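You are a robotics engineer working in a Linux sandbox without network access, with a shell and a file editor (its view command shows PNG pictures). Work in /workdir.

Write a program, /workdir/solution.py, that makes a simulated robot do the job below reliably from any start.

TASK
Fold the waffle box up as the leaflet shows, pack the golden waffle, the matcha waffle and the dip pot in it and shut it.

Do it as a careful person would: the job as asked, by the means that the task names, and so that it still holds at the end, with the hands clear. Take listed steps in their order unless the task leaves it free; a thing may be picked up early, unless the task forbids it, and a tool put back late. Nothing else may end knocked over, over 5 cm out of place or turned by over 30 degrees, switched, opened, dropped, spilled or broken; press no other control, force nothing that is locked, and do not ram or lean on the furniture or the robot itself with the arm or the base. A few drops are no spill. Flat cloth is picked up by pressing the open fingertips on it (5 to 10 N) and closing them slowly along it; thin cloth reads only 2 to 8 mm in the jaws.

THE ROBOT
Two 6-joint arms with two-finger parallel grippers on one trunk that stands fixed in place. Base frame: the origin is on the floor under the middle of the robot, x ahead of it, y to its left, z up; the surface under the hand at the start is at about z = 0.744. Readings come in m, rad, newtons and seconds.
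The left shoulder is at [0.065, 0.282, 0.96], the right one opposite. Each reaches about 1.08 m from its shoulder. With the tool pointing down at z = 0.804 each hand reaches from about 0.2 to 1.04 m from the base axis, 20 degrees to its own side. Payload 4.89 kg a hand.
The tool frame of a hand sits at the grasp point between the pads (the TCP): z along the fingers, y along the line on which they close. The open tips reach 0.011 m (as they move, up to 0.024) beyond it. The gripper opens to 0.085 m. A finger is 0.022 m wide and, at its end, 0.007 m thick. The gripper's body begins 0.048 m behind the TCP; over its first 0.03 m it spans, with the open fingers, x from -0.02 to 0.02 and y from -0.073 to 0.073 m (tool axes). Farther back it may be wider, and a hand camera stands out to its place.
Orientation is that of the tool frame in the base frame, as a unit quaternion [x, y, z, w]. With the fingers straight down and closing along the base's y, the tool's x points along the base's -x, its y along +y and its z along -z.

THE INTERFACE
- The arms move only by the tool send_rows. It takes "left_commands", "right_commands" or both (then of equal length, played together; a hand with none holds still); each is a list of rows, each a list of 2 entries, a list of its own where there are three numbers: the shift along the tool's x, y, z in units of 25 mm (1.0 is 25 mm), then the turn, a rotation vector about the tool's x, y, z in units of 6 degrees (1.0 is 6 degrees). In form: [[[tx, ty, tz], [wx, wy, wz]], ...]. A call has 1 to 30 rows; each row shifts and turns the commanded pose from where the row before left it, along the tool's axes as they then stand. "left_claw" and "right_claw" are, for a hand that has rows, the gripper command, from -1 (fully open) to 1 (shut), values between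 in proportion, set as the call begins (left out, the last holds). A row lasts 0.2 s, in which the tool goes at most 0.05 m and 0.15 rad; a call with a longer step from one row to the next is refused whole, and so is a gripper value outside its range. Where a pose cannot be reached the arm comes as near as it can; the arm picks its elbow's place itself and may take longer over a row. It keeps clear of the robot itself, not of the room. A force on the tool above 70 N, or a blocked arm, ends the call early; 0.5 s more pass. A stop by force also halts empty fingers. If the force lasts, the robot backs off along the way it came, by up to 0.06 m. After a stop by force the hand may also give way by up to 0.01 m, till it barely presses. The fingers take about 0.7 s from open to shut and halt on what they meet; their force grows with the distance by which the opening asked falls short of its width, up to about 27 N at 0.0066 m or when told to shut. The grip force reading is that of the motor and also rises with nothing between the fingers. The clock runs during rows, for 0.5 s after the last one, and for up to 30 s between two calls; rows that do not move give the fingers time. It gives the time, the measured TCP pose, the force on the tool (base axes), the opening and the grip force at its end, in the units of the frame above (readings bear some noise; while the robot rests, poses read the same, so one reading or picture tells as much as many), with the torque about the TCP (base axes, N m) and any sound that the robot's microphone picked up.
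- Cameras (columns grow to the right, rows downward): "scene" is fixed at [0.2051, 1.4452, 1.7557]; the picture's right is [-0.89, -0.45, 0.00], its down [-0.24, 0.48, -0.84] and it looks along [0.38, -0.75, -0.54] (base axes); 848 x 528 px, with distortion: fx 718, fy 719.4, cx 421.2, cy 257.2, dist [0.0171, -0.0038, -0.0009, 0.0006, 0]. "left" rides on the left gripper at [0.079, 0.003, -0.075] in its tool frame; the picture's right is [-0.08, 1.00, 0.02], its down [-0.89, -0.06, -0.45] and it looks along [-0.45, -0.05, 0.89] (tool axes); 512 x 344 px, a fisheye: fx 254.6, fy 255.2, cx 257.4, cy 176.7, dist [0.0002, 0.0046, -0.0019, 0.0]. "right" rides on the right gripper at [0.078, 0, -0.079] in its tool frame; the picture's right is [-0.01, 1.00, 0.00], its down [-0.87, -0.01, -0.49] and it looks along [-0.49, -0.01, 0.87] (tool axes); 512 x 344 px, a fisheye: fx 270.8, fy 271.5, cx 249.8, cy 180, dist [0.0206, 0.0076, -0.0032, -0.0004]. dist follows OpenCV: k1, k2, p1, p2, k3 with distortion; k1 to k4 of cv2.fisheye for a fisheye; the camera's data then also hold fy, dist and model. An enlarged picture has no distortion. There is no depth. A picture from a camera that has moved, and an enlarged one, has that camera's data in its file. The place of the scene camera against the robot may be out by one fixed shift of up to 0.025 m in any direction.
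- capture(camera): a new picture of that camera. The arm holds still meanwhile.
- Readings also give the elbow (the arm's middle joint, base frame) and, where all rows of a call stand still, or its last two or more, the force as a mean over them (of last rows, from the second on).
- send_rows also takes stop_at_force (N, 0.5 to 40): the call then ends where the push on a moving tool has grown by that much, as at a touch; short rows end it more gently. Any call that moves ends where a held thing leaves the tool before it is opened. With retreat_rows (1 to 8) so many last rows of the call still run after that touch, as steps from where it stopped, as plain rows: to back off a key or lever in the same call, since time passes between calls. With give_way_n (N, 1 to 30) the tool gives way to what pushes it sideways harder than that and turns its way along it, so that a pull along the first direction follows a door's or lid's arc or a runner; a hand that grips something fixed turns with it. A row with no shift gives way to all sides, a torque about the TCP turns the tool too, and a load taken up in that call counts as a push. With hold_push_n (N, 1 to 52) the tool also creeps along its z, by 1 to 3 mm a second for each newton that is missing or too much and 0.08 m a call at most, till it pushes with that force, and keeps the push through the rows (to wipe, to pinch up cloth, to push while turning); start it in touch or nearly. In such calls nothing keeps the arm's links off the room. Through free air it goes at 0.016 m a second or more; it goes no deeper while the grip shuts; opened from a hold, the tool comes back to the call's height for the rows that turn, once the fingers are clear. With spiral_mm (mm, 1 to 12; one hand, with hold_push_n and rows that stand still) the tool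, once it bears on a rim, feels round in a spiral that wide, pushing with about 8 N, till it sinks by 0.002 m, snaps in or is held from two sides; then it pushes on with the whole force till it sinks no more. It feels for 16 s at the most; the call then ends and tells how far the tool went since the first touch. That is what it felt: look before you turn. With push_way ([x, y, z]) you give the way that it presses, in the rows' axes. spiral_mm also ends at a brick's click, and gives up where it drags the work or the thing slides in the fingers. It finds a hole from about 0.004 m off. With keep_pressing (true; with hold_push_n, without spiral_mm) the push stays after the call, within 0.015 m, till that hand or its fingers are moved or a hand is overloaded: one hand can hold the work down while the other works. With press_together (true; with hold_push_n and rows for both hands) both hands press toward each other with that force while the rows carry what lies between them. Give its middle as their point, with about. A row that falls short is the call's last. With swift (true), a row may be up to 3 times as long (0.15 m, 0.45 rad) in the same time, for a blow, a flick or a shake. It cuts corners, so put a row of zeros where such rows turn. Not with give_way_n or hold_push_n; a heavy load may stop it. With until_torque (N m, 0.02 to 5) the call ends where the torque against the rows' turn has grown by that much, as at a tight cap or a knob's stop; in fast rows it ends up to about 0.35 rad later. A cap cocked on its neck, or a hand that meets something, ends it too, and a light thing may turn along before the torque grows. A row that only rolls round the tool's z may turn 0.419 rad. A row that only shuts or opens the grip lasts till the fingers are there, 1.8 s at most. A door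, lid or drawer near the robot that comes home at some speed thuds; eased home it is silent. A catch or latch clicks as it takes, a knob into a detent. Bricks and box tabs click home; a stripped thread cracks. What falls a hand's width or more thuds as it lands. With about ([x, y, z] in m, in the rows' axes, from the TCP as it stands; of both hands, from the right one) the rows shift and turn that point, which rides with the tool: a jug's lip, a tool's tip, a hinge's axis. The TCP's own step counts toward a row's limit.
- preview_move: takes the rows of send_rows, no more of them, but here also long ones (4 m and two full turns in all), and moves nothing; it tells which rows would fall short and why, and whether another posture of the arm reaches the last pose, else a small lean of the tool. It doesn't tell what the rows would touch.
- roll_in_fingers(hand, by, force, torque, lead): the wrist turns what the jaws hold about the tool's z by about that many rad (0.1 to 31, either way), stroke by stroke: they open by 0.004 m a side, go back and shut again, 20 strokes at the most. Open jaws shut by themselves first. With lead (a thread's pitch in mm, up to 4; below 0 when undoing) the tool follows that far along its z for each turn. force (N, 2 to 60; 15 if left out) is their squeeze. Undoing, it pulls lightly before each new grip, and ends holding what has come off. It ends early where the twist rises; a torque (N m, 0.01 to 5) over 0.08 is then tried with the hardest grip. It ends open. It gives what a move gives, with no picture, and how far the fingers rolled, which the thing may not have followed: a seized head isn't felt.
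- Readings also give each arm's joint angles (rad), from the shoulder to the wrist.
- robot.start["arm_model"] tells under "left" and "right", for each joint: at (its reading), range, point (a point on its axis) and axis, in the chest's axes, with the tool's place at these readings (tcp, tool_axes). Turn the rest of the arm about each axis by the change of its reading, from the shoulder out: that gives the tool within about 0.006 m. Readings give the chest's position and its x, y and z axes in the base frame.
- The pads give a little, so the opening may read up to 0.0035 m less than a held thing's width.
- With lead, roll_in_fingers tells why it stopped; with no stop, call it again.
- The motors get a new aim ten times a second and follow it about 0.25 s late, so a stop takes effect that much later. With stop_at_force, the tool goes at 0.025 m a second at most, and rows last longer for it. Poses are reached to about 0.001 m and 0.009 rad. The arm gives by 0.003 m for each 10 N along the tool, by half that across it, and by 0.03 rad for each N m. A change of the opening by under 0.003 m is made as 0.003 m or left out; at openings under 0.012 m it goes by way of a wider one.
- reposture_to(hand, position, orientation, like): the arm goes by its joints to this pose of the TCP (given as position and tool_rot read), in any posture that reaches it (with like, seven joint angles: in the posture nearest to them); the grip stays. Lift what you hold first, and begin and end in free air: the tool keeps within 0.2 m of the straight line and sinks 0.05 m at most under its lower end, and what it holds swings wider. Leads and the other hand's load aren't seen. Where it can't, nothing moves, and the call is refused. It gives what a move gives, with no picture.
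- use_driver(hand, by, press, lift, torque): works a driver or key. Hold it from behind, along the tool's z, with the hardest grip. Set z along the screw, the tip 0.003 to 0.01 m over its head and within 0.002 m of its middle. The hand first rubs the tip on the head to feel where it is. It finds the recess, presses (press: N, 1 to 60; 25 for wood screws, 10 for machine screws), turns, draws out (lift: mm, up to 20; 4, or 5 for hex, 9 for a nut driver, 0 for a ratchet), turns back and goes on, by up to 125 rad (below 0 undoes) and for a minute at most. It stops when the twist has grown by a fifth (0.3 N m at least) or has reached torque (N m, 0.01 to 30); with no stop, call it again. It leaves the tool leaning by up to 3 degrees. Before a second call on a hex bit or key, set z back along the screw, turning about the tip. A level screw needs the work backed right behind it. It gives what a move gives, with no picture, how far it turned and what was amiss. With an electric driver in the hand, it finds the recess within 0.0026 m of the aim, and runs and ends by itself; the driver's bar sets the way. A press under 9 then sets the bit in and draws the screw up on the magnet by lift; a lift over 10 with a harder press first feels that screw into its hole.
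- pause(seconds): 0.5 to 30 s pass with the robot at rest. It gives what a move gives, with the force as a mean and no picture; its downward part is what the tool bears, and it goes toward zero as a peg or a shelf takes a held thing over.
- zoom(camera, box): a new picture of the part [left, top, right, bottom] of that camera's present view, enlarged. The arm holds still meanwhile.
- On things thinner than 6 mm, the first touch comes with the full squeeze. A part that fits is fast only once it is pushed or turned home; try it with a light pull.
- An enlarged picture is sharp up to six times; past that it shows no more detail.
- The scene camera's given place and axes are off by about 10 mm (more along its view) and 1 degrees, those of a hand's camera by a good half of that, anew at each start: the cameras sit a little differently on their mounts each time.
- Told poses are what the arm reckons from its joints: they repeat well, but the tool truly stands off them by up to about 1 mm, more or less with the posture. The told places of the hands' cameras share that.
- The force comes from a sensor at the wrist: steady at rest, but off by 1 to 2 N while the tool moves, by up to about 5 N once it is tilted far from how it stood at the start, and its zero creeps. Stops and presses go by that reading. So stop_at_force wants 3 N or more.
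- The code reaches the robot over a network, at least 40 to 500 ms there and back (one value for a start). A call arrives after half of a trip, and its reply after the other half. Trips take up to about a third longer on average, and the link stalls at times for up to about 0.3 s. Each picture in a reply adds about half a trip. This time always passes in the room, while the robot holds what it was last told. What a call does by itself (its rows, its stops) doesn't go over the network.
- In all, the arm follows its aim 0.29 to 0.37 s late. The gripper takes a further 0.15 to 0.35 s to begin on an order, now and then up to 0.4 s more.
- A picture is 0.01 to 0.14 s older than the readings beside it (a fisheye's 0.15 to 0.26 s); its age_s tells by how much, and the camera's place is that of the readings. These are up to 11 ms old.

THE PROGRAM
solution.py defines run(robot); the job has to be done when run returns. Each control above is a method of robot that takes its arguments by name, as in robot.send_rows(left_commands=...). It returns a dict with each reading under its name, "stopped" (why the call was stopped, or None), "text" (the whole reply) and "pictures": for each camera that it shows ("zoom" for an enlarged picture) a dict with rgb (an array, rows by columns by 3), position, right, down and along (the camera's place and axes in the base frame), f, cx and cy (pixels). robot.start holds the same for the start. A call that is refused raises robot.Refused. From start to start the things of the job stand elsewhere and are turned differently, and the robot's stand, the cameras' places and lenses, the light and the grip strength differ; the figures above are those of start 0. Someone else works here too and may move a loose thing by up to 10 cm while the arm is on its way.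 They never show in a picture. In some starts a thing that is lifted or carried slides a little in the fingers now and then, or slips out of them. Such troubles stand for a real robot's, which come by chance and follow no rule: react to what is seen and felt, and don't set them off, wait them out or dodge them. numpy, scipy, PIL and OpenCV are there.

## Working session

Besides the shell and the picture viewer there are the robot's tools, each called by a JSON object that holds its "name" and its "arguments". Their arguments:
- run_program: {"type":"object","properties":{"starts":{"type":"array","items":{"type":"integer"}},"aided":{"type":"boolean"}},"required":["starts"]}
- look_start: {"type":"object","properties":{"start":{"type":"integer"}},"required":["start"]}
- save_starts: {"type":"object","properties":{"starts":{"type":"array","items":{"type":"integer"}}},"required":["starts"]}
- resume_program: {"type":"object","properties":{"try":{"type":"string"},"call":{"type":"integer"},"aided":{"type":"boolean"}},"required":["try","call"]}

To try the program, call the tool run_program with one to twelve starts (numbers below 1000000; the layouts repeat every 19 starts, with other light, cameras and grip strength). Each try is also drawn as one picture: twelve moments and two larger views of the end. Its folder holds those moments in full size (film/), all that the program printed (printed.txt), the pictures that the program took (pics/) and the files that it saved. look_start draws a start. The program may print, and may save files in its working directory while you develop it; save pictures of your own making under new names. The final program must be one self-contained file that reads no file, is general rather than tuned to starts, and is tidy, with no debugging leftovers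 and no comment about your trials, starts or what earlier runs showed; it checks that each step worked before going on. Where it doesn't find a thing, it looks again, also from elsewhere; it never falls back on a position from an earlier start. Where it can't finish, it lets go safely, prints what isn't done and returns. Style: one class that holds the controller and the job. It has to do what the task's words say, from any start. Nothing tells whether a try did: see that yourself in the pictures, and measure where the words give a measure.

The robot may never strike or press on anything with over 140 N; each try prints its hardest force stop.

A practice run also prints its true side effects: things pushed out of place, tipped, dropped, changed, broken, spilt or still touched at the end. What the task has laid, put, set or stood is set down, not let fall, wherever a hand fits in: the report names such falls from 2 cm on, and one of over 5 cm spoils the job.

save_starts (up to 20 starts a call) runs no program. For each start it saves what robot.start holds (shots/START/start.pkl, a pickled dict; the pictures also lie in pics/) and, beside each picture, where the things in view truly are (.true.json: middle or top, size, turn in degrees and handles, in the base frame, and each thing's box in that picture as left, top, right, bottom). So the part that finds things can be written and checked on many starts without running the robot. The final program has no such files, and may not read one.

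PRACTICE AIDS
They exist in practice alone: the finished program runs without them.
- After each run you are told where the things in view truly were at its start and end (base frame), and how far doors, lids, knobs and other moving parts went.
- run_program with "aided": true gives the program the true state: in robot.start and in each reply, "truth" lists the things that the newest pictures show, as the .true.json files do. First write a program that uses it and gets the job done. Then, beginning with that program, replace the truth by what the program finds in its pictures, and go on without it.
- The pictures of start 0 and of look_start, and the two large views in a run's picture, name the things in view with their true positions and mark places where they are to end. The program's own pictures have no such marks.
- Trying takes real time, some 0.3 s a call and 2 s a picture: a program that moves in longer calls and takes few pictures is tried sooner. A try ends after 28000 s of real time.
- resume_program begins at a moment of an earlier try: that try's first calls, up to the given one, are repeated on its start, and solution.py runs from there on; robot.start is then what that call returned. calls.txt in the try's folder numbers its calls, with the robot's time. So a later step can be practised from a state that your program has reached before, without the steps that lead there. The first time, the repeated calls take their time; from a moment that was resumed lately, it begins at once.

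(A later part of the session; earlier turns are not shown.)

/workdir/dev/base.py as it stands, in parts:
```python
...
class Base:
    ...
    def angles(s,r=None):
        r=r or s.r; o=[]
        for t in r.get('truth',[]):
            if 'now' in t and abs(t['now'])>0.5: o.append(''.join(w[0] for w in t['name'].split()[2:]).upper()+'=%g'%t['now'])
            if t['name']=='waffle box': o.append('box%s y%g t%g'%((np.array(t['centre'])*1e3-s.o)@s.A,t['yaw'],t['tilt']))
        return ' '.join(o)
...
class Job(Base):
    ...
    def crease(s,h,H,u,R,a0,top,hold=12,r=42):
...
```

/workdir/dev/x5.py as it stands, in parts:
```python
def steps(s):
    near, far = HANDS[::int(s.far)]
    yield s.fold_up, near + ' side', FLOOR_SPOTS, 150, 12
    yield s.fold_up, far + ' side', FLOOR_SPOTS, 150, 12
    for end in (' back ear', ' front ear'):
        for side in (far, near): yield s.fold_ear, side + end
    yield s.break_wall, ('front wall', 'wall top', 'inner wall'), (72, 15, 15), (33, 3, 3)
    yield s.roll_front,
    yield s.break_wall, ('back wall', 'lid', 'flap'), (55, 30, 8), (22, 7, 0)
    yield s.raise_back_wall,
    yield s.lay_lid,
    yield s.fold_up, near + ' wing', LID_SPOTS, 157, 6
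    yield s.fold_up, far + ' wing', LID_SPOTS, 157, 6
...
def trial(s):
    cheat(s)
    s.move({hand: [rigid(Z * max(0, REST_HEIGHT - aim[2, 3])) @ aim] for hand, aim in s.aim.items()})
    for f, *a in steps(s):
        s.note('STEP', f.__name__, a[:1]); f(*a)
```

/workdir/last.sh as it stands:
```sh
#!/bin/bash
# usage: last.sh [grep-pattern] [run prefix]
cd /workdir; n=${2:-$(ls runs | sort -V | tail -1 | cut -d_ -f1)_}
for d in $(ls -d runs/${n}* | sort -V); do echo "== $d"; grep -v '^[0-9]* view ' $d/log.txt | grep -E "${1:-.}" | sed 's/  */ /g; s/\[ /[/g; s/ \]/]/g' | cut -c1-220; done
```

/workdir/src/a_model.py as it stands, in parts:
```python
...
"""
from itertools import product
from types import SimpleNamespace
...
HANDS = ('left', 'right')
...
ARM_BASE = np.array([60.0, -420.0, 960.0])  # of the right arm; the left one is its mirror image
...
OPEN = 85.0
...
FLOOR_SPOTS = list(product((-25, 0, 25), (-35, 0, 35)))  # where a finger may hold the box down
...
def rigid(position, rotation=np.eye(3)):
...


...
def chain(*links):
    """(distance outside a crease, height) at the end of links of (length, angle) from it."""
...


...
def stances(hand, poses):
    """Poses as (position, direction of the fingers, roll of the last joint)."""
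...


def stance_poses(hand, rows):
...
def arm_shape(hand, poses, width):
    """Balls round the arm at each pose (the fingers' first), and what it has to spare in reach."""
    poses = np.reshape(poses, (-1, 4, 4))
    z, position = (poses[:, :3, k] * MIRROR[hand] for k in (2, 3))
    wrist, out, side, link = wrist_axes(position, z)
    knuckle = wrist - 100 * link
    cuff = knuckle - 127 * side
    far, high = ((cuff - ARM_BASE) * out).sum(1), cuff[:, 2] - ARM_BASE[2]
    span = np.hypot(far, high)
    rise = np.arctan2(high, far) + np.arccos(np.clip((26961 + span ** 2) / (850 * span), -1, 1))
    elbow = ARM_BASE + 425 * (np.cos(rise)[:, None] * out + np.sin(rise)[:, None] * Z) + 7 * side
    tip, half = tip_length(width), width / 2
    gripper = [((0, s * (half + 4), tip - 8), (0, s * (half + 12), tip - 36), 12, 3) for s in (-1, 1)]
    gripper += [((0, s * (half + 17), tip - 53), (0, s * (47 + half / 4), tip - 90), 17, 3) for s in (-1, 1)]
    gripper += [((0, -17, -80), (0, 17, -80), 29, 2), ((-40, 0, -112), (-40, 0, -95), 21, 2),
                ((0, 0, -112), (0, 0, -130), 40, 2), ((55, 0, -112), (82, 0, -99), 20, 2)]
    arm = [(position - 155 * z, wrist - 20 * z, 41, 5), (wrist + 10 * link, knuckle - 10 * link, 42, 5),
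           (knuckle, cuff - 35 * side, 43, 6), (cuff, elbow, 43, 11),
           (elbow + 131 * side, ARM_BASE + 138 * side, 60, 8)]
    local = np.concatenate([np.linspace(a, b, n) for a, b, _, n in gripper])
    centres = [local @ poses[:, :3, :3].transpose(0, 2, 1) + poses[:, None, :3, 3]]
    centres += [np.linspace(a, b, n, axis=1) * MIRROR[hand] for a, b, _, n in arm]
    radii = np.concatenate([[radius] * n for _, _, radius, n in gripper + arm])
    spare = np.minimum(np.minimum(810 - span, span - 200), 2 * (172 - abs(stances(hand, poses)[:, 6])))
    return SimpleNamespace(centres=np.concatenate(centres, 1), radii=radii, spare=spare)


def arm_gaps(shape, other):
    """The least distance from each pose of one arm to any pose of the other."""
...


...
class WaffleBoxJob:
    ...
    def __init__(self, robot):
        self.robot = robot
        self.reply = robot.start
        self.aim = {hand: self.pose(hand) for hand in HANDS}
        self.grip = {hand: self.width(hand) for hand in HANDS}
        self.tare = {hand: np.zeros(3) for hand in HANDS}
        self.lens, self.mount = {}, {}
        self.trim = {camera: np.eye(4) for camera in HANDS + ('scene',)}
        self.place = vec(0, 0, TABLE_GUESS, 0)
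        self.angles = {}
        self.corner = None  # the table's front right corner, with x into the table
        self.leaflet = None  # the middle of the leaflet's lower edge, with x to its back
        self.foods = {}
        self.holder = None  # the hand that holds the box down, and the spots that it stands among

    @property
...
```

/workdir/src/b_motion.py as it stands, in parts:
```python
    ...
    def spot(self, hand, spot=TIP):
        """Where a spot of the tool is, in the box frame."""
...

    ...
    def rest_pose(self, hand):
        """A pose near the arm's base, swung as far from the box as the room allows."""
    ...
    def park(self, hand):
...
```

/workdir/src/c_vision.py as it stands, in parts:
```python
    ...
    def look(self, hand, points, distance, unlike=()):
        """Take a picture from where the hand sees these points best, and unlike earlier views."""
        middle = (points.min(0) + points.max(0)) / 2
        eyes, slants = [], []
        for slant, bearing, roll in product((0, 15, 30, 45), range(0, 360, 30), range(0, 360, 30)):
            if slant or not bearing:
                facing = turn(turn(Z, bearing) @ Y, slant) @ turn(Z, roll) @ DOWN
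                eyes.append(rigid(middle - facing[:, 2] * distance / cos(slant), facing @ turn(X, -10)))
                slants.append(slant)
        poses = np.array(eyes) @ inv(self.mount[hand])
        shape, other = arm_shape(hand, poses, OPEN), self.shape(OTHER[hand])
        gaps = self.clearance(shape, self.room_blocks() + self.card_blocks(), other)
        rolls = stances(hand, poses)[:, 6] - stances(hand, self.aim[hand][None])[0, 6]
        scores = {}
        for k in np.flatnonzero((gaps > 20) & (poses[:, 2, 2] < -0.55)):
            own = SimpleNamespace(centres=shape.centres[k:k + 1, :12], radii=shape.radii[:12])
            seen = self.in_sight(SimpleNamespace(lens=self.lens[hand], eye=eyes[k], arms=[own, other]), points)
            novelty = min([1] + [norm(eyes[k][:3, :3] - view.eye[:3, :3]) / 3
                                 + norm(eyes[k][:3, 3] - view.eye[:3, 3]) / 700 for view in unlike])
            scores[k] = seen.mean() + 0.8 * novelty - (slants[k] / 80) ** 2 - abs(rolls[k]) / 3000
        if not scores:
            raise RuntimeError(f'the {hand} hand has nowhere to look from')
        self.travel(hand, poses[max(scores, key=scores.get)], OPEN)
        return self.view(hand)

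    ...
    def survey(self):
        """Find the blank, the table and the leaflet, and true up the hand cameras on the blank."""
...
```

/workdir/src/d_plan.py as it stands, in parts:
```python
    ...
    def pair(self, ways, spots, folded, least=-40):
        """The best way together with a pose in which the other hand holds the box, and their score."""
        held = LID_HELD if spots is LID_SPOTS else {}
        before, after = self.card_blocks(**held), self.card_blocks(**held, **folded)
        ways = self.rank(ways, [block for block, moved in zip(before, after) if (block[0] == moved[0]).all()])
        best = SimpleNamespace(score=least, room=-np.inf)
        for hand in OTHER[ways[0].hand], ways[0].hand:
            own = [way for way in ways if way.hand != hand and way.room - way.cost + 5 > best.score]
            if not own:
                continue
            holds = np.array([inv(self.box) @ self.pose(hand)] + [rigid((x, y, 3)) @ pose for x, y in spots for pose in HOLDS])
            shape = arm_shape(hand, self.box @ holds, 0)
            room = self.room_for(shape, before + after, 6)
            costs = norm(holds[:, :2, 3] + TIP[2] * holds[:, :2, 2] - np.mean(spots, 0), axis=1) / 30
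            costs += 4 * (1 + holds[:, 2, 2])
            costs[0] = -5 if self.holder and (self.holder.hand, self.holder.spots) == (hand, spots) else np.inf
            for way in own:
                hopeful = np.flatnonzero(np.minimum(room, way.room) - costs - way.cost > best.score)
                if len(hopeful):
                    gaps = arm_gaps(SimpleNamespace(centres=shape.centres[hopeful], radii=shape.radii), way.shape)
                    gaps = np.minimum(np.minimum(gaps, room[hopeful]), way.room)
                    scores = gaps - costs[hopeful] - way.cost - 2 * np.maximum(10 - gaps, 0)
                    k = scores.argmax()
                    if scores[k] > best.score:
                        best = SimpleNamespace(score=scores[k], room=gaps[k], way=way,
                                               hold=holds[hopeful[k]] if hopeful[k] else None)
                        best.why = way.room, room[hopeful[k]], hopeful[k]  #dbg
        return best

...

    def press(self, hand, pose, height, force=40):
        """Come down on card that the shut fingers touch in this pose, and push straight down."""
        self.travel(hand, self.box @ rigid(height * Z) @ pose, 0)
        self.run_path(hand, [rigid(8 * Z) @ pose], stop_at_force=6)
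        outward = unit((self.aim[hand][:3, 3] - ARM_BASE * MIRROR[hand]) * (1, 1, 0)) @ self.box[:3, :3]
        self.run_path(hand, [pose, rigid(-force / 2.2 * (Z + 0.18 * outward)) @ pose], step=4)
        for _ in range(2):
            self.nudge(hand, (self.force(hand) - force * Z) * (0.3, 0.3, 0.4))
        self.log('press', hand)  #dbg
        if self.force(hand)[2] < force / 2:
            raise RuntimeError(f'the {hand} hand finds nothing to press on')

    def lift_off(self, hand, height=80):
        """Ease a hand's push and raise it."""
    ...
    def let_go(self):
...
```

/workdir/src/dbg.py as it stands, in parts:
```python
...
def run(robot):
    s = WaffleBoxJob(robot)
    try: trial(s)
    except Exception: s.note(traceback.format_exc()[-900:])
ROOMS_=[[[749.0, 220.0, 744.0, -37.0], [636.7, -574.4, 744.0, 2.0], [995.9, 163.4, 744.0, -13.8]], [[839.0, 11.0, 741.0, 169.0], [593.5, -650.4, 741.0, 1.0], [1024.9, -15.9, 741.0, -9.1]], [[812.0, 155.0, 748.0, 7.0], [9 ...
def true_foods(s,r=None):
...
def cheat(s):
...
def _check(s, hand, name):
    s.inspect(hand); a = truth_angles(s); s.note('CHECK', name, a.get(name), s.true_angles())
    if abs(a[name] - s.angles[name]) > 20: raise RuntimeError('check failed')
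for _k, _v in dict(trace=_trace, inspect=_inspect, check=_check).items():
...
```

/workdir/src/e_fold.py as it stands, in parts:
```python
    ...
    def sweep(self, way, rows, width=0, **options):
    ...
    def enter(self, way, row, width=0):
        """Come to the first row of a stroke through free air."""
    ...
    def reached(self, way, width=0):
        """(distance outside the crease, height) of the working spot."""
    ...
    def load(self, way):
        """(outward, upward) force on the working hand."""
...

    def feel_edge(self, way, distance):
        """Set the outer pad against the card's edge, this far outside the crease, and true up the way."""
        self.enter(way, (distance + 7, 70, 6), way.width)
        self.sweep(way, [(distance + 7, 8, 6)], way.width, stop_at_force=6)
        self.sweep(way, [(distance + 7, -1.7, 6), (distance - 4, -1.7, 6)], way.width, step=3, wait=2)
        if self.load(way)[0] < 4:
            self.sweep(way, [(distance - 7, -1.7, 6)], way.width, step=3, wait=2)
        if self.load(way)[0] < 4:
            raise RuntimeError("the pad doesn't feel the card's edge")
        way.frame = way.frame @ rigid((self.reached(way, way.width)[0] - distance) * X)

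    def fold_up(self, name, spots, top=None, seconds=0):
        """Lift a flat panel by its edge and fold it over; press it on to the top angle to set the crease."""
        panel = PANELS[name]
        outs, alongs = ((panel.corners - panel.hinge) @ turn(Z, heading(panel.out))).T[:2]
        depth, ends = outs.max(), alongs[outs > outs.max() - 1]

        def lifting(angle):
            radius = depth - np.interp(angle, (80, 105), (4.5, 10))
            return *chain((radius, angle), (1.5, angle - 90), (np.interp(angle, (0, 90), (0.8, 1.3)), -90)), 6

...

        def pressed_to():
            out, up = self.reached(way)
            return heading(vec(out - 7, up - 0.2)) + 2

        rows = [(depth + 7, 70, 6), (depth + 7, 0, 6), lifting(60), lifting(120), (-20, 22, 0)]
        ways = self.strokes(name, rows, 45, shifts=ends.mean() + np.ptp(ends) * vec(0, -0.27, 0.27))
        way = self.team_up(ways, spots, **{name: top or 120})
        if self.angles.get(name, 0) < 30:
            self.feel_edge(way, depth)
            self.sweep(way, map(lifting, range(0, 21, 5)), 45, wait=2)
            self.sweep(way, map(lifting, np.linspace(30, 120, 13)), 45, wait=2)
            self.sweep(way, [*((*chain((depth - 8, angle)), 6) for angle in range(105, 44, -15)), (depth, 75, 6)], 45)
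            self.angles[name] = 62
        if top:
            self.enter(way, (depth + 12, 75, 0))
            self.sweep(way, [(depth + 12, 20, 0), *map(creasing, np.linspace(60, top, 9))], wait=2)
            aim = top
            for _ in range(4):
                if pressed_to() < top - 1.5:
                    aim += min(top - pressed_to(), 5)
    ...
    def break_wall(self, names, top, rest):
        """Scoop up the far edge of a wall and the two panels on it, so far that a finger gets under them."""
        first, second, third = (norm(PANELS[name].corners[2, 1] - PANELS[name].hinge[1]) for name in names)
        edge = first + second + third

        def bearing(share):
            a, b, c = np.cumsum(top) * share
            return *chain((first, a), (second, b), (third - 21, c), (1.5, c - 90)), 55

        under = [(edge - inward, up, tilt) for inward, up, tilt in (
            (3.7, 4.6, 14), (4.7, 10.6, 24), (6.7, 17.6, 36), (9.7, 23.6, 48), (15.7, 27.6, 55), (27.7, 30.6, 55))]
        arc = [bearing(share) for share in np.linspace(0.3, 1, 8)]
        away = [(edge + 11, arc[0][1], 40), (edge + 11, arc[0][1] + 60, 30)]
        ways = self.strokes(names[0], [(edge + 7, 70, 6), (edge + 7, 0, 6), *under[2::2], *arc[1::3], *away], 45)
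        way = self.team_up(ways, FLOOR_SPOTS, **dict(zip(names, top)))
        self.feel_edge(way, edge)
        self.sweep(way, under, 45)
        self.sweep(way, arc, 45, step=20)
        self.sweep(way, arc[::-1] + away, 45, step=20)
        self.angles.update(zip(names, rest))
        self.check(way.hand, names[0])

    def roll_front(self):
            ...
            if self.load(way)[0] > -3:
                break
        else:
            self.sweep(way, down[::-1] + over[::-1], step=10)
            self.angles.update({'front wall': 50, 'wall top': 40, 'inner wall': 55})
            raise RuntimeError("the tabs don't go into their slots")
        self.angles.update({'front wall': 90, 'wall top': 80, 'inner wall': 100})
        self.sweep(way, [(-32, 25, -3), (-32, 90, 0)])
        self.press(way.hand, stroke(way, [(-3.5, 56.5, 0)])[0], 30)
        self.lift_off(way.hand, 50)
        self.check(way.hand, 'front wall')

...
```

{"name": "resume_program", "arguments": {"try": "047_start2", "call": 11}}

```text
start 2: the program ran to its end; ended at 36 s after 6 calls; force stops 0; side effects: waffle box is still touched; picture: runs/048_start2/film.png
truly, at the start (base frame, m): waffle box middle [0.812, 0.155, 0.75], turned 7.0 degrees; golden waffle middle [1.043, 0.084, 0.758], turned -103.0 degrees; waffle box inside top [0.812, 0.157, 0.751], turned 7.0 degrees; matcha waffle middle [0.925, -0.134, 0.758], turned -170.0 degrees; dip pot middle [1.045, -0.147, 0.76], turned 116.0 degrees; waffle box left back ear middle [0.683, 0.243, 0.75], turned to 0.0 degrees (shut 90.0, open 0.0); waffle box left lid wing middle [0.681, 0.346, 0.75], turned to 0.0 degrees (shut 90.0, open 0.0); waffle box left side middle [0.695, 0.141, 0.75], turned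 to -0.0 degrees (shut 90.0, open 0.0); waffle box back wall middle [0.8, 0.258, 0.75], turned to -0.0 degrees (shut 90.0, open 0.0); waffle box lid middle [0.788, 0.355, 0.75], turned to 0.0 degrees (shut 90.0, open 0.0); waffle box lid flap middle [0.777, 0.448, 0.75], turned to 0.0 degrees (shut 90.0, open 0.0); waffle box left front ear middle [0.707, 0.039, 0.75], turned to -0.0 degrees (shut 90.0, open 0.0); waffle box right lid wing middle [0.894, 0.371, 0.75], turned to 0.0 degrees (shut 90.0, open 0.0); waffle box right back ear middle [0.917, 0.271, 0.75], turned to 0.0 degrees (shut 90.0, open 0.0); waffle box front wall middle [0.824, 0.053, 0.75], turned to -0.0 degrees (shut 90.0, open 0.0); waffle box right side middle [0.929, 0.169, 0.75], turned to -0.0 degrees (shut 90.0, open 0.0)
truly, at the end (base frame, m): waffle box middle [0.812, 0.155, 0.75], turned 7.0 degrees; golden waffle middle [1.043, 0.084, 0.758], turned -103.0 degrees; waffle box inside top [0.812, 0.157, 0.751], turned 7.0 degrees; matcha waffle middle [0.925, -0.134, 0.758], turned -170.0 degrees; dip pot middle [1.045, -0.147, 0.76], turned 116.0 degrees; waffle box back wall middle [0.8, 0.258, 0.75], turned to 0.0 degrees (shut 90.0, open 0.0); waffle box right side middle [0.929, 0.169, 0.75], turned to 0.0 degrees (shut 90.0, open 0.0); waffle box front wall middle [0.824, 0.053, 0.75], turned to -0.0 degrees (shut 90.0, open 0.0); waffle box left side middle [0.695, 0.141, 0.75], turned to 0.0 degrees (shut 90.0, open 0.0); waffle box wall top middle [0.828, 0.023, 0.75], turned to -0.0 degrees (shut 90.0, open 0.0); waffle box right back ear middle [0.917, 0.271, 0.75], turned to 0.0 degrees (shut 90.0, open 0.0); waffle box left back ear middle [0.683, 0.243, 0.75], turned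 to 0.0 degrees (shut 90.0, open 0.0); waffle box right front ear middle [0.941, 0.067, 0.75], turned to -0.0 degrees (shut 90.0, open 0.0); waffle box left front ear middle [0.707, 0.039, 0.75], turned to -0.0 degrees (shut 90.0, open 0.0); waffle box inner wall middle [0.831, -0.006, 0.75], turned to -0.0 degrees (shut 90.0, open 0.0); waffle box lid middle [0.788, 0.355, 0.75], turned to -0.0 degrees (shut 90.0, open 0.0)
truly, parts that move: waffle box left back ear turns from 90 (shut) to 0 (open) degrees: 0 at the start, 0 to 0 on the way, 0 at the end; waffle box left lid wing turns from 90 (shut) to 0 (open) degrees: 0 at the start, 0 to 0 on the way, 0 at the end; waffle box left side turns from 90 (shut) to 0 (open) degrees: -0 at the start, -0 to -0 on the way, 0 at the end; waffle box back wall turns from 90 (shut) to 0 (open) degrees: -0 at the start, -0 to -0 on the way, 0 at the end; waffle box lid turns from 90 (shut) to 0 (open) degrees: 0 at the start, 0 to 0 on the way, -0 at the end; waffle box lid flap turns from 90 (shut) to 0 (open) degrees: 0 at the start, 0 to 0 on the way, 0 at the end; waffle box left front ear turns from 90 (shut) to 0 (open) degrees: -0 at the start, -0 to -0 on the way, -0 at the end; waffle box right lid wing turns from 90 (shut) to 0 (open) degrees: 0 at the start, 0 to 0 on the way, 0 at the end
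```

```bash
cd /workdir && ./last.sh
```

```text
== runs/048_start2
35 left [[816.3, 167.2, 776.9, -0.18, -0.47, -0.86, -115.76]] [0.4 57.3 0. 60.6 106.2 62.1 -115.7] [417.9 410. 1189.] [417.2 410.5 1190.2]
35 right [[653.0, 161.1, 915.2, 0.7, -0.02, -0.71, -129.26]] [43.5 46.3 0. 78.4 159.3 120. -129.2] [278. -203.1 1253.1] [277.6 -203.7 1254.2]
35 24 47 51 [469.1 167.2 1101.7] [416.3 279.5 1190.2]
35 25 47 60 [489.1 172.4 1093.2] [416.3 279.5 1190.2]
35 24 48 62 [469.1 167.2 1101.7] [365.2 279.8 1157.3]
35 23 47 71 [487.9 166.5 1082.7] [416.3 279.5 1190.2]
35 25 48 74 [489.1 172.4 1093.2] [365.2 279.8 1157.3]
35 26 47 75 [471.2 155.4 1076.1] [416.3 279.5 1190.2]
35 26 48 81 [471.2 155.4 1076.1] [365.2 279.8 1157.3]
35 23 48 82 [487.9 166.5 1082.7] [365.2 279.8 1157.3]
35 [1. 0. 0.] every row is in reach
35 [-1. -0. -0.] right hand would fall short: row 1, 2, 3, 4, 5, 6, 7, 8, 9, 10, 11, 12 (row 1: the arm would meet the other arm; short by 0.005 m 
35 [0. 1. 0.] right hand would fall short: row 1, 2, 3, 4, 5, 6, 7, 8, 9, 10, 11, 12 (row 1: the arm would meet the other arm; short by 0.005 m 
35 [-0. -1. -0.] every row is in reach
35 [0. 0. 1.] right hand would fall short: row 1, 2, 3, 4, 5, 6, 7, 8, 9, 10, 11, 12 (row 1: the arm would meet the other arm; short by 0.005 m 
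35 [-0. -0. -1.] every row is in reach
```

```bash
cd /workdir && python3 - <<'E'
p='/workdir/src/a_model.py'; t=open(p).read()
t=t.replace("""    arm = [(position - 155 * z, wrist - 20 * z, 41, 5), (wrist + 10 * link, knuckle - 10 * link, 42, 5),
           (knuckle, cuff - 35 * side, 43, 6), (cuff, elbow, 43, 11),
           (elbow + 131 * side, ARM_BASE + 138 * side, 60, 8)]""","""    arm = [(position - 155 * z, wrist - 28 * z, 42, 5), (wrist + 10 * link, knuckle - 28 * link, 43, 5),
           (knuckle, cuff - 35 * side, 43, 6), (cuff, elbow, 43, 11), (elbow, elbow + 160 * side, 70, 3),
           (elbow + 131 * side, ARM_BASE + 150 * side, 60, 8)]""")
open(p,'w').write(t)
p='/workdir/src/c_vision.py'; t=open(p).read()
t=t.replace("""            scores[k] = seen.mean() + 0.8 * novelty - (slants[k] / 80) ** 2 - abs(rolls[k]) / 3000
""","""            ease = min(gaps[k], 60) / 400 - abs(rolls[k]) / 3000
            scores[k] = seen.mean() + 0.8 * novelty - (slants[k] / 80) ** 2 + ease
""")
open(p,'w').write(t)
p='/workdir/src/e_fold.py'; t=open(p).read()
a=t.index("    def feel_edge"); b=t.index("    def fold_up")
t=t[:a]+'''    def feel_edge(self, way, distance, force):
        """Press the outer pad on the table and against the card's edge, this far outside the crease.

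        Trues up the way by what is felt, and returns how far the hand aims into the card.
        """
        out, up = distance + 7, -2.5
        self.enter(way, (out, 70, 6), way.width)
        self.sweep(way, [(out, 8, 6)], way.width, stop_at_force=6)
        for _ in range(3):
            self.sweep(way, [(out, up, 6)], way.width, step=3)
            if self.load(way)[1] > 2:
                break
            up -= 2
        way.frame = way.frame @ rigid((np.clip(self.reached(way, way.width)[1] + 0.6, -2, 2)) * Z)
        up = -1.6 if self.load(way)[1] > 2 else -3
        self.sweep(way, [(out - 2, up, 6), (distance - 2.5, up, 6)], way.width, step=3)
        out = distance - 2.5
        for _ in range(3):
            if self.load(way)[0] < 0.85 * force:
                out -= min(4, (force - self.load(way)[0]) / 2.4)
                self.sweep(way, [(out, up, 6)], way.width, step=3)
        felt = self.reached(way, way.width)[0]
        if self.load(way)[0] < 0.6 * force:
            raise RuntimeError("the pad doesn't feel the card's edge")
        way.frame = way.frame @ rigid((felt - distance) * X)
        return felt - out

'''+t[b:]
t=t.replace("""        def lifting(angle):
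            radius = depth - np.interp(angle, (80, 105), (4.5, 10))
""","""        def lifting(angle, preload=4.5):
            radius = depth - np.interp(angle, (55, 80, 105), (preload, 4.5, 10))
""")
t=t.replace("""            self.feel_edge(way, depth)
            self.sweep(way, map(lifting, range(0, 21, 5)), 45, wait=2)
            self.sweep(way, map(lifting, np.linspace(30, 120, 13)), 45, wait=2)
""","""            preload = self.feel_edge(way, depth, 17 if spots is FLOOR_SPOTS else 10)
            self.sweep(way, [lifting(angle, preload) for angle in range(6, 37, 6)], 45)  #dbg
            self.log('holder', self.holder.hand)  #dbg
            self.sweep(way, [lifting(angle, preload) for angle in range(42, 121, 6)], 45, wait=2)
""")
t=t.replace("self.feel_edge(way, edge)","self.feel_edge(way, edge, 7)")
open(p,'w').write(t)
p='/workdir/src/d_plan.py'; t=open(p).read()
t=t.replace("height, force=40)","height, force=48)")
open(p,'w').write(t)
p='/workdir/src/e_fold.py'; t=open(p).read()
t=t.replace("[(-3.5, 56.5, 0)])[0], 30)","[(-3.5, 56.5, 0)])[0], 30, 40)")
open(p,'w').write(t)
p='/workdir/dev/x5.py'; t=open(p).read()
a=t.index("    cheat(s)"); b=t.index("    for f, *a")
t=t[:a]+"    s.survey(); true_foods(s, s.robot.start)\n"+t[b:]
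open(p,'w').write(t)
p='/workdir/src/dbg.py'; t=open(p).read()
t=t.replace("except Exception: s.note(traceback.format_exc()[-900:])","except Exception as e: s.note('EXC', repr(e), [(f.name, f.lineno) for f in traceback.extract_tb(e.__traceback__)[2:]])")
open(p,'w').write(t)
E
./build.sh dev/x5.py
```

```text
(no output)
```

{"name": "run_program", "arguments": {"starts": [1,2], "aided": true}}

```text
start 1: the program ran to its end; ended at 342 s after 114 calls; force stops 0; side effects: waffle box is still touched; picture: runs/049_start1/film.png
truly, at the start (base frame, m): waffle box middle [0.839, 0.011, 0.742], turned 169.0 degrees; golden waffle middle [0.869, -0.385, 0.75], turned -44.0 degrees; waffle box inside top [0.839, 0.009, 0.744], turned 169.0 degrees; matcha waffle middle [0.648, -0.347, 0.75], turned 113.0 degrees; dip pot middle [0.958, -0.382, 0.753], turned 70.0 degrees; waffle box lid flap middle [0.782, -0.278, 0.742], turned to 0.0 degrees (shut 90.0, open 0.0); waffle box right lid wing middle [0.695, -0.169, 0.742], turned to 0.0 degrees (shut 90.0, open 0.0); waffle box right side middle [0.723, 0.034, 0.742], turned to -0.0 degrees (shut 90.0, open 0.0); waffle box lid middle [0.8, -0.186, 0.742], turned to 0.0 degrees (shut 90.0, open 0.0); waffle box right back ear middle [0.704, -0.067, 0.742], turned to 0.0 degrees (shut 90.0, open 0.0); waffle box right front ear middle [0.743, 0.134, 0.742], turned to -0.0 degrees (shut 90.0, open 0.0); waffle box left lid wing middle [0.905, -0.21, 0.742], turned to 0.0 degrees (shut 90.0, open 0.0)
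truly, at the end (base frame, m): waffle box middle [0.689, 0.137, 0.742], turned -177.0 degrees; golden waffle middle [0.869, -0.385, 0.75], turned -44.0 degrees; waffle box inside top [0.689, 0.135, 0.744], turned -177.0 degrees; matcha waffle middle [0.648, -0.347, 0.75], turned 113.0 degrees; dip pot middle [0.958, -0.382, 0.753], turned 70.0 degrees; waffle box right side middle [0.597, 0.133, 0.769], turned to 88.3 degrees (shut 90.0, open 0.0); waffle box back wall middle [0.694, 0.034, 0.742], turned to 0.0 degrees (shut 90.0, open 0.0); waffle box front wall middle [0.685, 0.24, 0.742], turned to 0.0 degrees (shut 90.0, open 0.0); waffle box left side middle [0.807, 0.142, 0.745], turned to 6.2 degrees (shut 90.0, open 0.0); waffle box right back ear middle [0.593, 0.031, 0.768], turned to -16.9 degrees (shut 90.0, open 0.0); waffle box wall top middle [0.683, 0.27, 0.742], turned to -0.0 degrees (shut 90.0, open 0.0); waffle box right front ear middle [0.584, 0.234, 0.768], turned to -16.9 degrees (shut 90.0, open 0.0); waffle box left back ear middle [0.811, 0.04, 0.745], turned to 0.3 degrees (shut 90.0, open 0.0); waffle box left front ear middle [0.802, 0.245, 0.745], turned to 0.1 degrees (shut 90.0, open 0.0); waffle box inner wall middle [0.682, 0.299, 0.742], turned to -0.0 degrees (shut 90.0, open 0.0); waffle box lid middle [0.698, -0.064, 0.742], turned to -0.0 degrees (shut 90.0, open 0.0)
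truly, parts that move: waffle box lid flap turns from 90 (shut) to 0 (open) degrees: 0 at the start, 0 to 0 on the way, 0 at the end; waffle box right lid wing turns from 90 (shut) to 0 (open) degrees: 0 at the start, 0 to 0 on the way, 0 at the end; waffle box right side turns from 90 (shut) to 0 (open) degrees: -0 at the start, -0 to 148.3 on the way, 88.3 at the end; waffle box lid turns from 90 (shut) to 0 (open) degrees: 0 at the start, 0 to 0 on the way, -0 at the end; waffle box right back ear turns from 90 (shut) to 0 (open) degrees: 0 at the start, -34.4 to 0 on the way, -16.9 at the end; waffle box right front ear turns from 90 (shut) to 0 (open) degrees: -0 at the start, -34.5 to -0 on the way, -16.9 at the end; waffle box left lid wing turns from 90 (shut) to 0 (open) degrees: 0 at the start, 0 to 0 on the way, 0 at the end; waffle box back wall turns from 90 (shut) to 0 (open) degrees: -0 at the start, -0 to 0.3 on the way, 0 at the end

start 2: the program ran to its end; ended at 150 s after 46 calls; force stops 0; side effects: waffle box is still touched; picture: runs/049_start2/film.png
truly, at the start (base frame, m): waffle box middle [0.812, 0.155, 0.75], turned 7.0 degrees; golden waffle middle [1.043, 0.084, 0.758], turned -103.0 degrees; waffle box inside top [0.812, 0.157, 0.751], turned 7.0 degrees; matcha waffle middle [0.925, -0.134, 0.758], turned -170.0 degrees; dip pot middle [1.045, -0.147, 0.76], turned 116.0 degrees; waffle box left back ear middle [0.683, 0.243, 0.75], turned to 0.0 degrees (shut 90.0, open 0.0); waffle box left lid wing middle [0.681, 0.346, 0.75], turned to 0.0 degrees (shut 90.0, open 0.0); waffle box left side middle [0.695, 0.141, 0.75], turned to -0.0 degrees (shut 90.0, open 0.0); waffle box back wall middle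 [0.8, 0.258, 0.75], turned to -0.0 degrees (shut 90.0, open 0.0); waffle box lid middle [0.788, 0.355, 0.75], turned to 0.0 degrees (shut 90.0, open 0.0); waffle box lid flap middle [0.777, 0.448, 0.75], turned to 0.0 degrees (shut 90.0, open 0.0); waffle box left front ear middle [0.707, 0.039, 0.75], turned to -0.0 degrees (shut 90.0, open 0.0); waffle box right lid wing middle [0.894, 0.371, 0.75], turned to 0.0 degrees (shut 90.0, open 0.0); waffle box right back ear middle [0.917, 0.271, 0.75], turned to 0.0 degrees (shut 90.0, open 0.0); waffle box front wall middle [0.824, 0.053, 0.75], turned to -0.0 degrees (shut 90.0, open 0.0); waffle box right side middle [0.929, 0.169, 0.75], turned to -0.0 degrees (shut 90.0, open 0.0)
truly, at the end (base frame, m): waffle box middle [0.812, 0.155, 0.75], turned 7.0 degrees; golden waffle middle [1.043, 0.084, 0.758], turned -103.0 degrees; waffle box inside top [0.812, 0.157, 0.751], turned 7.0 degrees; matcha waffle middle [0.925, -0.134, 0.758], turned -170.0 degrees; dip pot middle [1.045, -0.147, 0.76], turned 116.0 degrees; waffle box back wall middle [0.8, 0.258, 0.75], turned to 0.0 degrees (shut 90.0, open 0.0); waffle box right side middle [0.929, 0.169, 0.75], turned to 0.0 degrees (shut 90.0, open 0.0); waffle box front wall middle [0.824, 0.053, 0.75], turned to -0.0 degrees (shut 90.0, open 0.0); waffle box left side middle [0.695, 0.141, 0.75], turned to 0.0 degrees (shut 90.0, open 0.0); waffle box wall top middle [0.828, 0.023, 0.75], turned to -0.0 degrees (shut 90.0, open 0.0); waffle box right back ear middle [0.917, 0.271, 0.75], turned to 0.0 degrees (shut 90.0, open 0.0); waffle box left back ear middle [0.683, 0.243, 0.75], turned to 0.0 degrees (shut 90.0, open 0.0); waffle box right front ear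 middle [0.941, 0.067, 0.75], turned to -0.0 degrees (shut 90.0, open 0.0); waffle box left front ear middle [0.707, 0.039, 0.75], turned to -0.0 degrees (shut 90.0, open 0.0); waffle box inner wall middle [0.831, -0.006, 0.75], turned to -0.0 degrees (shut 90.0, open 0.0); waffle box lid middle [0.788, 0.355, 0.75], turned to -0.0 degrees (shut 90.0, open 0.0)
truly, parts that move: waffle box left back ear turns from 90 (shut) to 0 (open) degrees: 0 at the start, 0 to 0 on the way, 0 at the end; waffle box left lid wing turns from 90 (shut) to 0 (open) degrees: 0 at the start, 0 to 0 on the way, 0 at the end; waffle box left side turns from 90 (shut) to 0 (open) degrees: -0 at the start, -0 to -0 on the way, 0 at the end; waffle box back wall turns from 90 (shut) to 0 (open) degrees: -0 at the start, -0 to -0 on the way, 0 at the end; waffle box lid turns from 90 (shut) to 0 (open) degrees: 0 at the start, 0 to 0 on the way, -0 at the end; waffle box lid flap turns from 90 (shut) to 0 (open) degrees: 0 at the start, 0 to 0 on the way, 0 at the end; waffle box left front ear turns from 90 (shut) to 0 (open) degrees: -0 at the start, -0 to -0 on the way, -0 at the end; waffle box right lid wing turns from 90 (shut) to 0 (open) degrees: 0 at the start, 0 to 0 on the way, 0 at the end
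```

```bash
cd /workdir && ./last.sh
```

```text
== runs/049_start1
0 spot_blank (np.float32(0.6302199), array([838., 6., 744., 168.]))
29 fit_box share 0.86 n 1139 rms 0.19 [838. 11. 745.6 169.1] true-est [-0.9 -0.2 -5.1] yaw -0.1 t0
29 room [601. -641.5 745.6 1.5] [1018.5 -14.9 745.6 -8.2]
56 fit_box share 0.85 n 2192 rms 0.26 [839.2 9.9 740.1 168.8] true-est [0.4 -1.1 0.4] yaw 0.2 t0
56 room [601.3 -646.6 740.1 1.5] [1019.5 -17.5 740.1 -8.2]
88 fit_box share 0.83 n 2842 rms 0.29 [839.1 9.9 740.7 168.8] true-est [0.4 -1.1 -0.2] yaw 0.2 t0
119 fit_box share 0.80 n 3321 rms 0.29 [839.1 10. 741.1 168.9] true-est [0.3 -1. -0.6] yaw 0.1 t0
119 STEP fold_up ['right side']
119 team left room 25 cost 0 hold 1
142 press r at [-0.2 0.2 7.2] err [-4.5 -1.1 26.] F [0.8 -1. 47.] w0.0 true-est [0.3 -1. -0.6] yaw 0.1 t0
153 fit_box share 0.80 n 187 rms 0.15 [839.9 9.8 741.1 168.9] true-est [1.1 -1. -0.6] yaw 0.1 t0
168 sw l [58.6 8.9] F [0. 0.2] 
170 sw l [58.8 0.4] F [-0.2 4.1] 
172 sw l [52.1 -0.9] F [6.7 0.8] 
173 sw l [49.4 -0.9] F [11.5 2.9] 
174 sw l [47.6 -0.8] F [14.9 3.4] 
176 sw l [43.3 27.8] F [11.4 2.1] RS=32.4
176 holder r at [-2.9 1.6 7.3] err [-7.7 0.4 26.1] F [-8.4 -0.4 45.1] w0.0 true-est [-3.2 0.2 -0.6] yaw -0.9 t0
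180 sw l [-19.3 38.6] F [2.8 1.5] RS=118.2
182 sw l [52.1 75.2] F [-0.4 -0.6] RS=59.7
190 sw l [-32.3 28.2] F [8.2 6.3] RBE=-21.3 RFE=-21.3 RS=144.3
191 sw l [-34.1 26.8] F [8.5 7.8] RBE=-27.9 RFE=-27.9 RS=147.1
193 pressed to 149.2
196 pressed to 149.6
204 pressed to 150.0
207 sw l [25.2 85.] F [0.2 -0.6] RBE=-16.9 RFE=-16.9 RS=87.8
212 fit_box share 0.88 n 140 rms 0.26 [841.1 8.6 741.1 167.9] true-est [-0.6 -1.5 -0.6] yaw 0.1 t0
212 CHECK right side 87.8 
212 STEP fold_up ['left side']
212 move by [-150.8 127.4 0. 13.6] from -40
222 slide left room 25 cost 0
238 fit_box share 0.83 n 205 rms 0.20 [841.7 8.5 741.1 168.1] true-est [0.8 -0.4 -0.6] yaw -0.1 t0
264 fit_box share 0.72 n 169 rms 0.30 [690.2 136.3 741.1 181.7] true-est [0.2 0.3 -0.6] yaw 0.3 t0
264 team left room 25 cost 0 hold 1
283 press r at [-1. -0.2 7.5] err [-4.7 -1. 27.3] F [1.4 -0. 46.8] w0.0 true-est [0.2 -0.7 -0.6] yaw 0.3 t0
289 fit_box share 0.71 n 147 rms 0.22 [690.8 136.6 741.1 181.7] true-est [0.8 -0.4 -0.6] yaw 0.3 t0
299 sw l [59.4 8.9] F [0.8 -0.2] 
300 sw l [60.4 0.5] F [0.1 4.2] 
302 sw l [51.8 -0.5] F [6.2 -0.8] 
303 sw l [50. 0.5] F [11.1 -0.3] LS=1.2
304 sw l [48.5 0.7] F [14. -0.7] 
305 sw l [47.9 1.4] F [15.8 -0.1] LS=2.4
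308 sw l [38.3 26.9] F [0.9 -0.4] LS=6.2
308 holder r at [1.7 -0.1 7.5] err [-2.7 -1.1 27.4] F [6.9 1.1 47.5] w0.0 true-est [2.8 -0.4 -0.6] yaw 0.3 t0
311 sw l [-19. 38.] F [0.5 -0.4] 
314 sw l [52.6 75.2] F [0.4 -0.6] 
321 sw l [-33. 25.7] F [0.7 0.4] 
323 pressed to 149.6
327 pressed to 149.6
335 pressed to 149.6
337 sw l [25.5 84.9] F [0.9 0.] 
342 fit_box share 0.60 n 96 rms 0.40 [689.5 136.5 741.1 182.5] true-est [0.5 -0.6 -0.6] yaw 0.5 t0
342 CHECK left side 6.2 
342 EXC RuntimeError('check failed') [('fold_up', 1023), ('_check', 1191)]
== runs/049_start2
0 spot_blank (np.float32(0.58305925), array([818., 154., 744., 6.]))
29 fit_box share 0.86 n 1230 rms 0.18 [812.1 156.6 749.3 6.9] true-est [-0.3 -1.6 -0.8] yaw 0.1 t0
29 room [981.3 -418. 749.3 32.] [1059.5 327. 749.3 33.5]
59 fit_box share 0.81 n 2122 rms 0.23 [812. 156.3 748.5 6.8] true-est [-0.2 -1.3 -0.] yaw 0.2 t0
59 room [981.8 -419.1 748.5 32.] [1061.1 324.9 748.5 33.5]
96 fit_box share 0.77 n 2765 rms 0.28 [812.1 156.3 748.3 6.8] true-est [-0.2 -1.2 0.2] yaw 0.2 t0
133 fit_box share 0.76 n 3339 rms 0.29 [812.1 156.1 748.5 6.8] true-est [-0.2 -1.1 -0.] yaw 0.2 t0
133 STEP fold_up ['left side']
133 team right room 25 cost 0 hold 1
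150 press l at [-0.3 -0.4 7.7] err [4.9 0.1 23.6] F [0.8 -1.2 47.7] w0.0 true-est [-0.2 -1.1 -0.] yaw 0.2 t0
150 travel right 26 lack 13.4
150 EXC RuntimeError('the right arm has no free way') [('fold_up', 999), ('team_up', 831), ('find_held_box', 836), ('_inspect', 1187), ('look', 531), ('travel', 439)]
```

```bash
cd /workdir && python3 - <<'E'
p='/workdir/src/c_vision.py'; t=open(p).read()
t=t.replace("""        rolls = stances(hand, poses)[:, 6] - stances(hand, self.aim[hand][None])[0, 6]
""","""        *rows, now, rest = stances(hand, np.r_[poses, [self.aim[hand], self.rest_pose(hand)]])
        for share in (0.12, 0.25, 0.4):
            on_the_way = stance_poses(hand, np.array(rows) + share * (rest - rows))
            gaps = np.minimum(gaps, arm_gaps(arm_shape(hand, on_the_way, OPEN), other))
""").replace("abs(rolls[k]) / 3000","abs(rows[k][6] - now[6]) / 3000")
open(p,'w').write(t)
p='/workdir/src/e_fold.py'; t=open(p).read()
a=t.index("        if self.angles.get(name, 0) < 30:"); b=t.index("            self.sweep(way, [*((*chain((depth - 8")
t=t[:a]+'''        preload = 8
        if self.angles.get(name, 0) < 12:
            preload = self.feel_edge(way, depth, (15 if spots is FLOOR_SPOTS else 9) + 4 * self.retries) + 1.5
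            self.sweep(way, [lifting(angle, preload) for angle in range(4, 53, 12)]
                       + [lifting(35, 2), lifting(20, -2), (depth + 7, 8, 6)], 45)
        elif self.angles[name] < 50:
            self.enter(way, rows[0], 45)
        if self.angles.get(name, 0) < 50:
            self.sweep(way, [(depth + 5, 0, 6), lifting(0, 0)], 45, step=15)
            self.sweep(way, [lifting(angle, preload) for angle in range(0, 121, 10)], 45, wait=2)
'''+t[b:]
t=t.replace("self.feel_edge(way, edge, 7)","self.feel_edge(way, edge, 7 + 3 * self.retries)")
open(p,'w').write(t)
p='/workdir/src/a_model.py'; t=open(p).read()
t=t.replace("        self.foods = {}\n","        self.foods = {}\n        self.retries = 0  # how often the present step has gone wrong\n")
t=t.replace("from itertools import product","from contextlib import suppress\nfrom itertools import product")
open(p,'w').write(t)
p='/workdir/src/d_plan.py'; t=open(p).read()
t=t.replace("""            costs += 4 * (1 + holds[:, 2, 2])
""","""            costs += 4 * (1 + holds[:, 2, 2]) + self.retries * np.random.default_rng(self.retries).random(len(holds)) * 9
""")
open(p,'w').write(t)
p='/workdir/dev/x5.py'; t=open(p).read()
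t=t.replace("s.note('STEP', f.__name__, a[:1]); f(*a)","s.attempt(f, *a)")
open(p,'w').write(t)
p='/workdir/src/dbg.py'; t=open(p).read()
t=t.replace("    if abs(a[name] - s.angles[name]) > 20: raise RuntimeError('check failed')","    if abs(a.get(name, s.angles[name]) - s.angles[name]) > 20:\n        s.angles.update(a); raise RuntimeError('check failed')")
open(p,'w').write(t)
E
cat > src/g_run.py <<'E'

    # ------------------------------------------------------------------ the job

    def back_off(self):
        """Take both hands away from the work, the one that holds the box last."""
        for hand in HANDS:
            if not self.holder or hand != self.holder.hand:
                with suppress(RuntimeError):
                    if self.spot(hand)[2] < 110:
                        self.lift_off(hand)
                with suppress(RuntimeError):
                    self.park(hand)
        self.let_go()

    def attempt(self, step, *arguments):
        """Do a step; if it goes wrong, back off, see how things stand and try again."""
        for self.retries in range(4):
            self.note('STEP', step.__name__, arguments[:1])  #dbg
            try:
                if self.retries:
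                    self.back_off()
                    self.park('right')
                    self.inspect('left')
                return step(*arguments)
            except RuntimeError as error:
                self.note('TROUBLE', error)  #dbg
                trouble = error
        raise trouble
E
./build.sh dev/x5.py; ./dry.sh tmp/t6.py 1 2 | sed 's/slide L //g; s/move by/MOVE/g'
```

```text
1 8s sim 537 |rs L* FAIL the pad doesn't feel the card's edge |ls FAIL the hands have no:for it |lbe R:13/10* (13 25 460) |rbe R* |lfe FAIL the hands have no:for it |rfe L* |break L* |roll_ L* |break FAIL the hands have no:for it |raise FAIL the hands have no:for it |lay_l R* |rw R* FAIL the pad doesn't feel the card's edge |lw R:25/4* FAIL the pad doesn't feel the card's edge |f R* FAIL the pad doesn't feel the card's edge
2 12s sim 747 |ls R* FAIL the pad doesn't feel the card's edge |rs L:19/8* FAIL the pad doesn't feel the card's edge |rbe L:23/4* |lbe L* |rfe L:21/10* |lfe R:25/4* |break R* |roll_ R:25/4* |break L* |raise L* |lay_l L* |lw L* FAIL the pad doesn't feel the card's edge |rw L* FAIL the pad doesn't feel the card's edge |f L* FAIL the pad doesn't feel the card's edge
```

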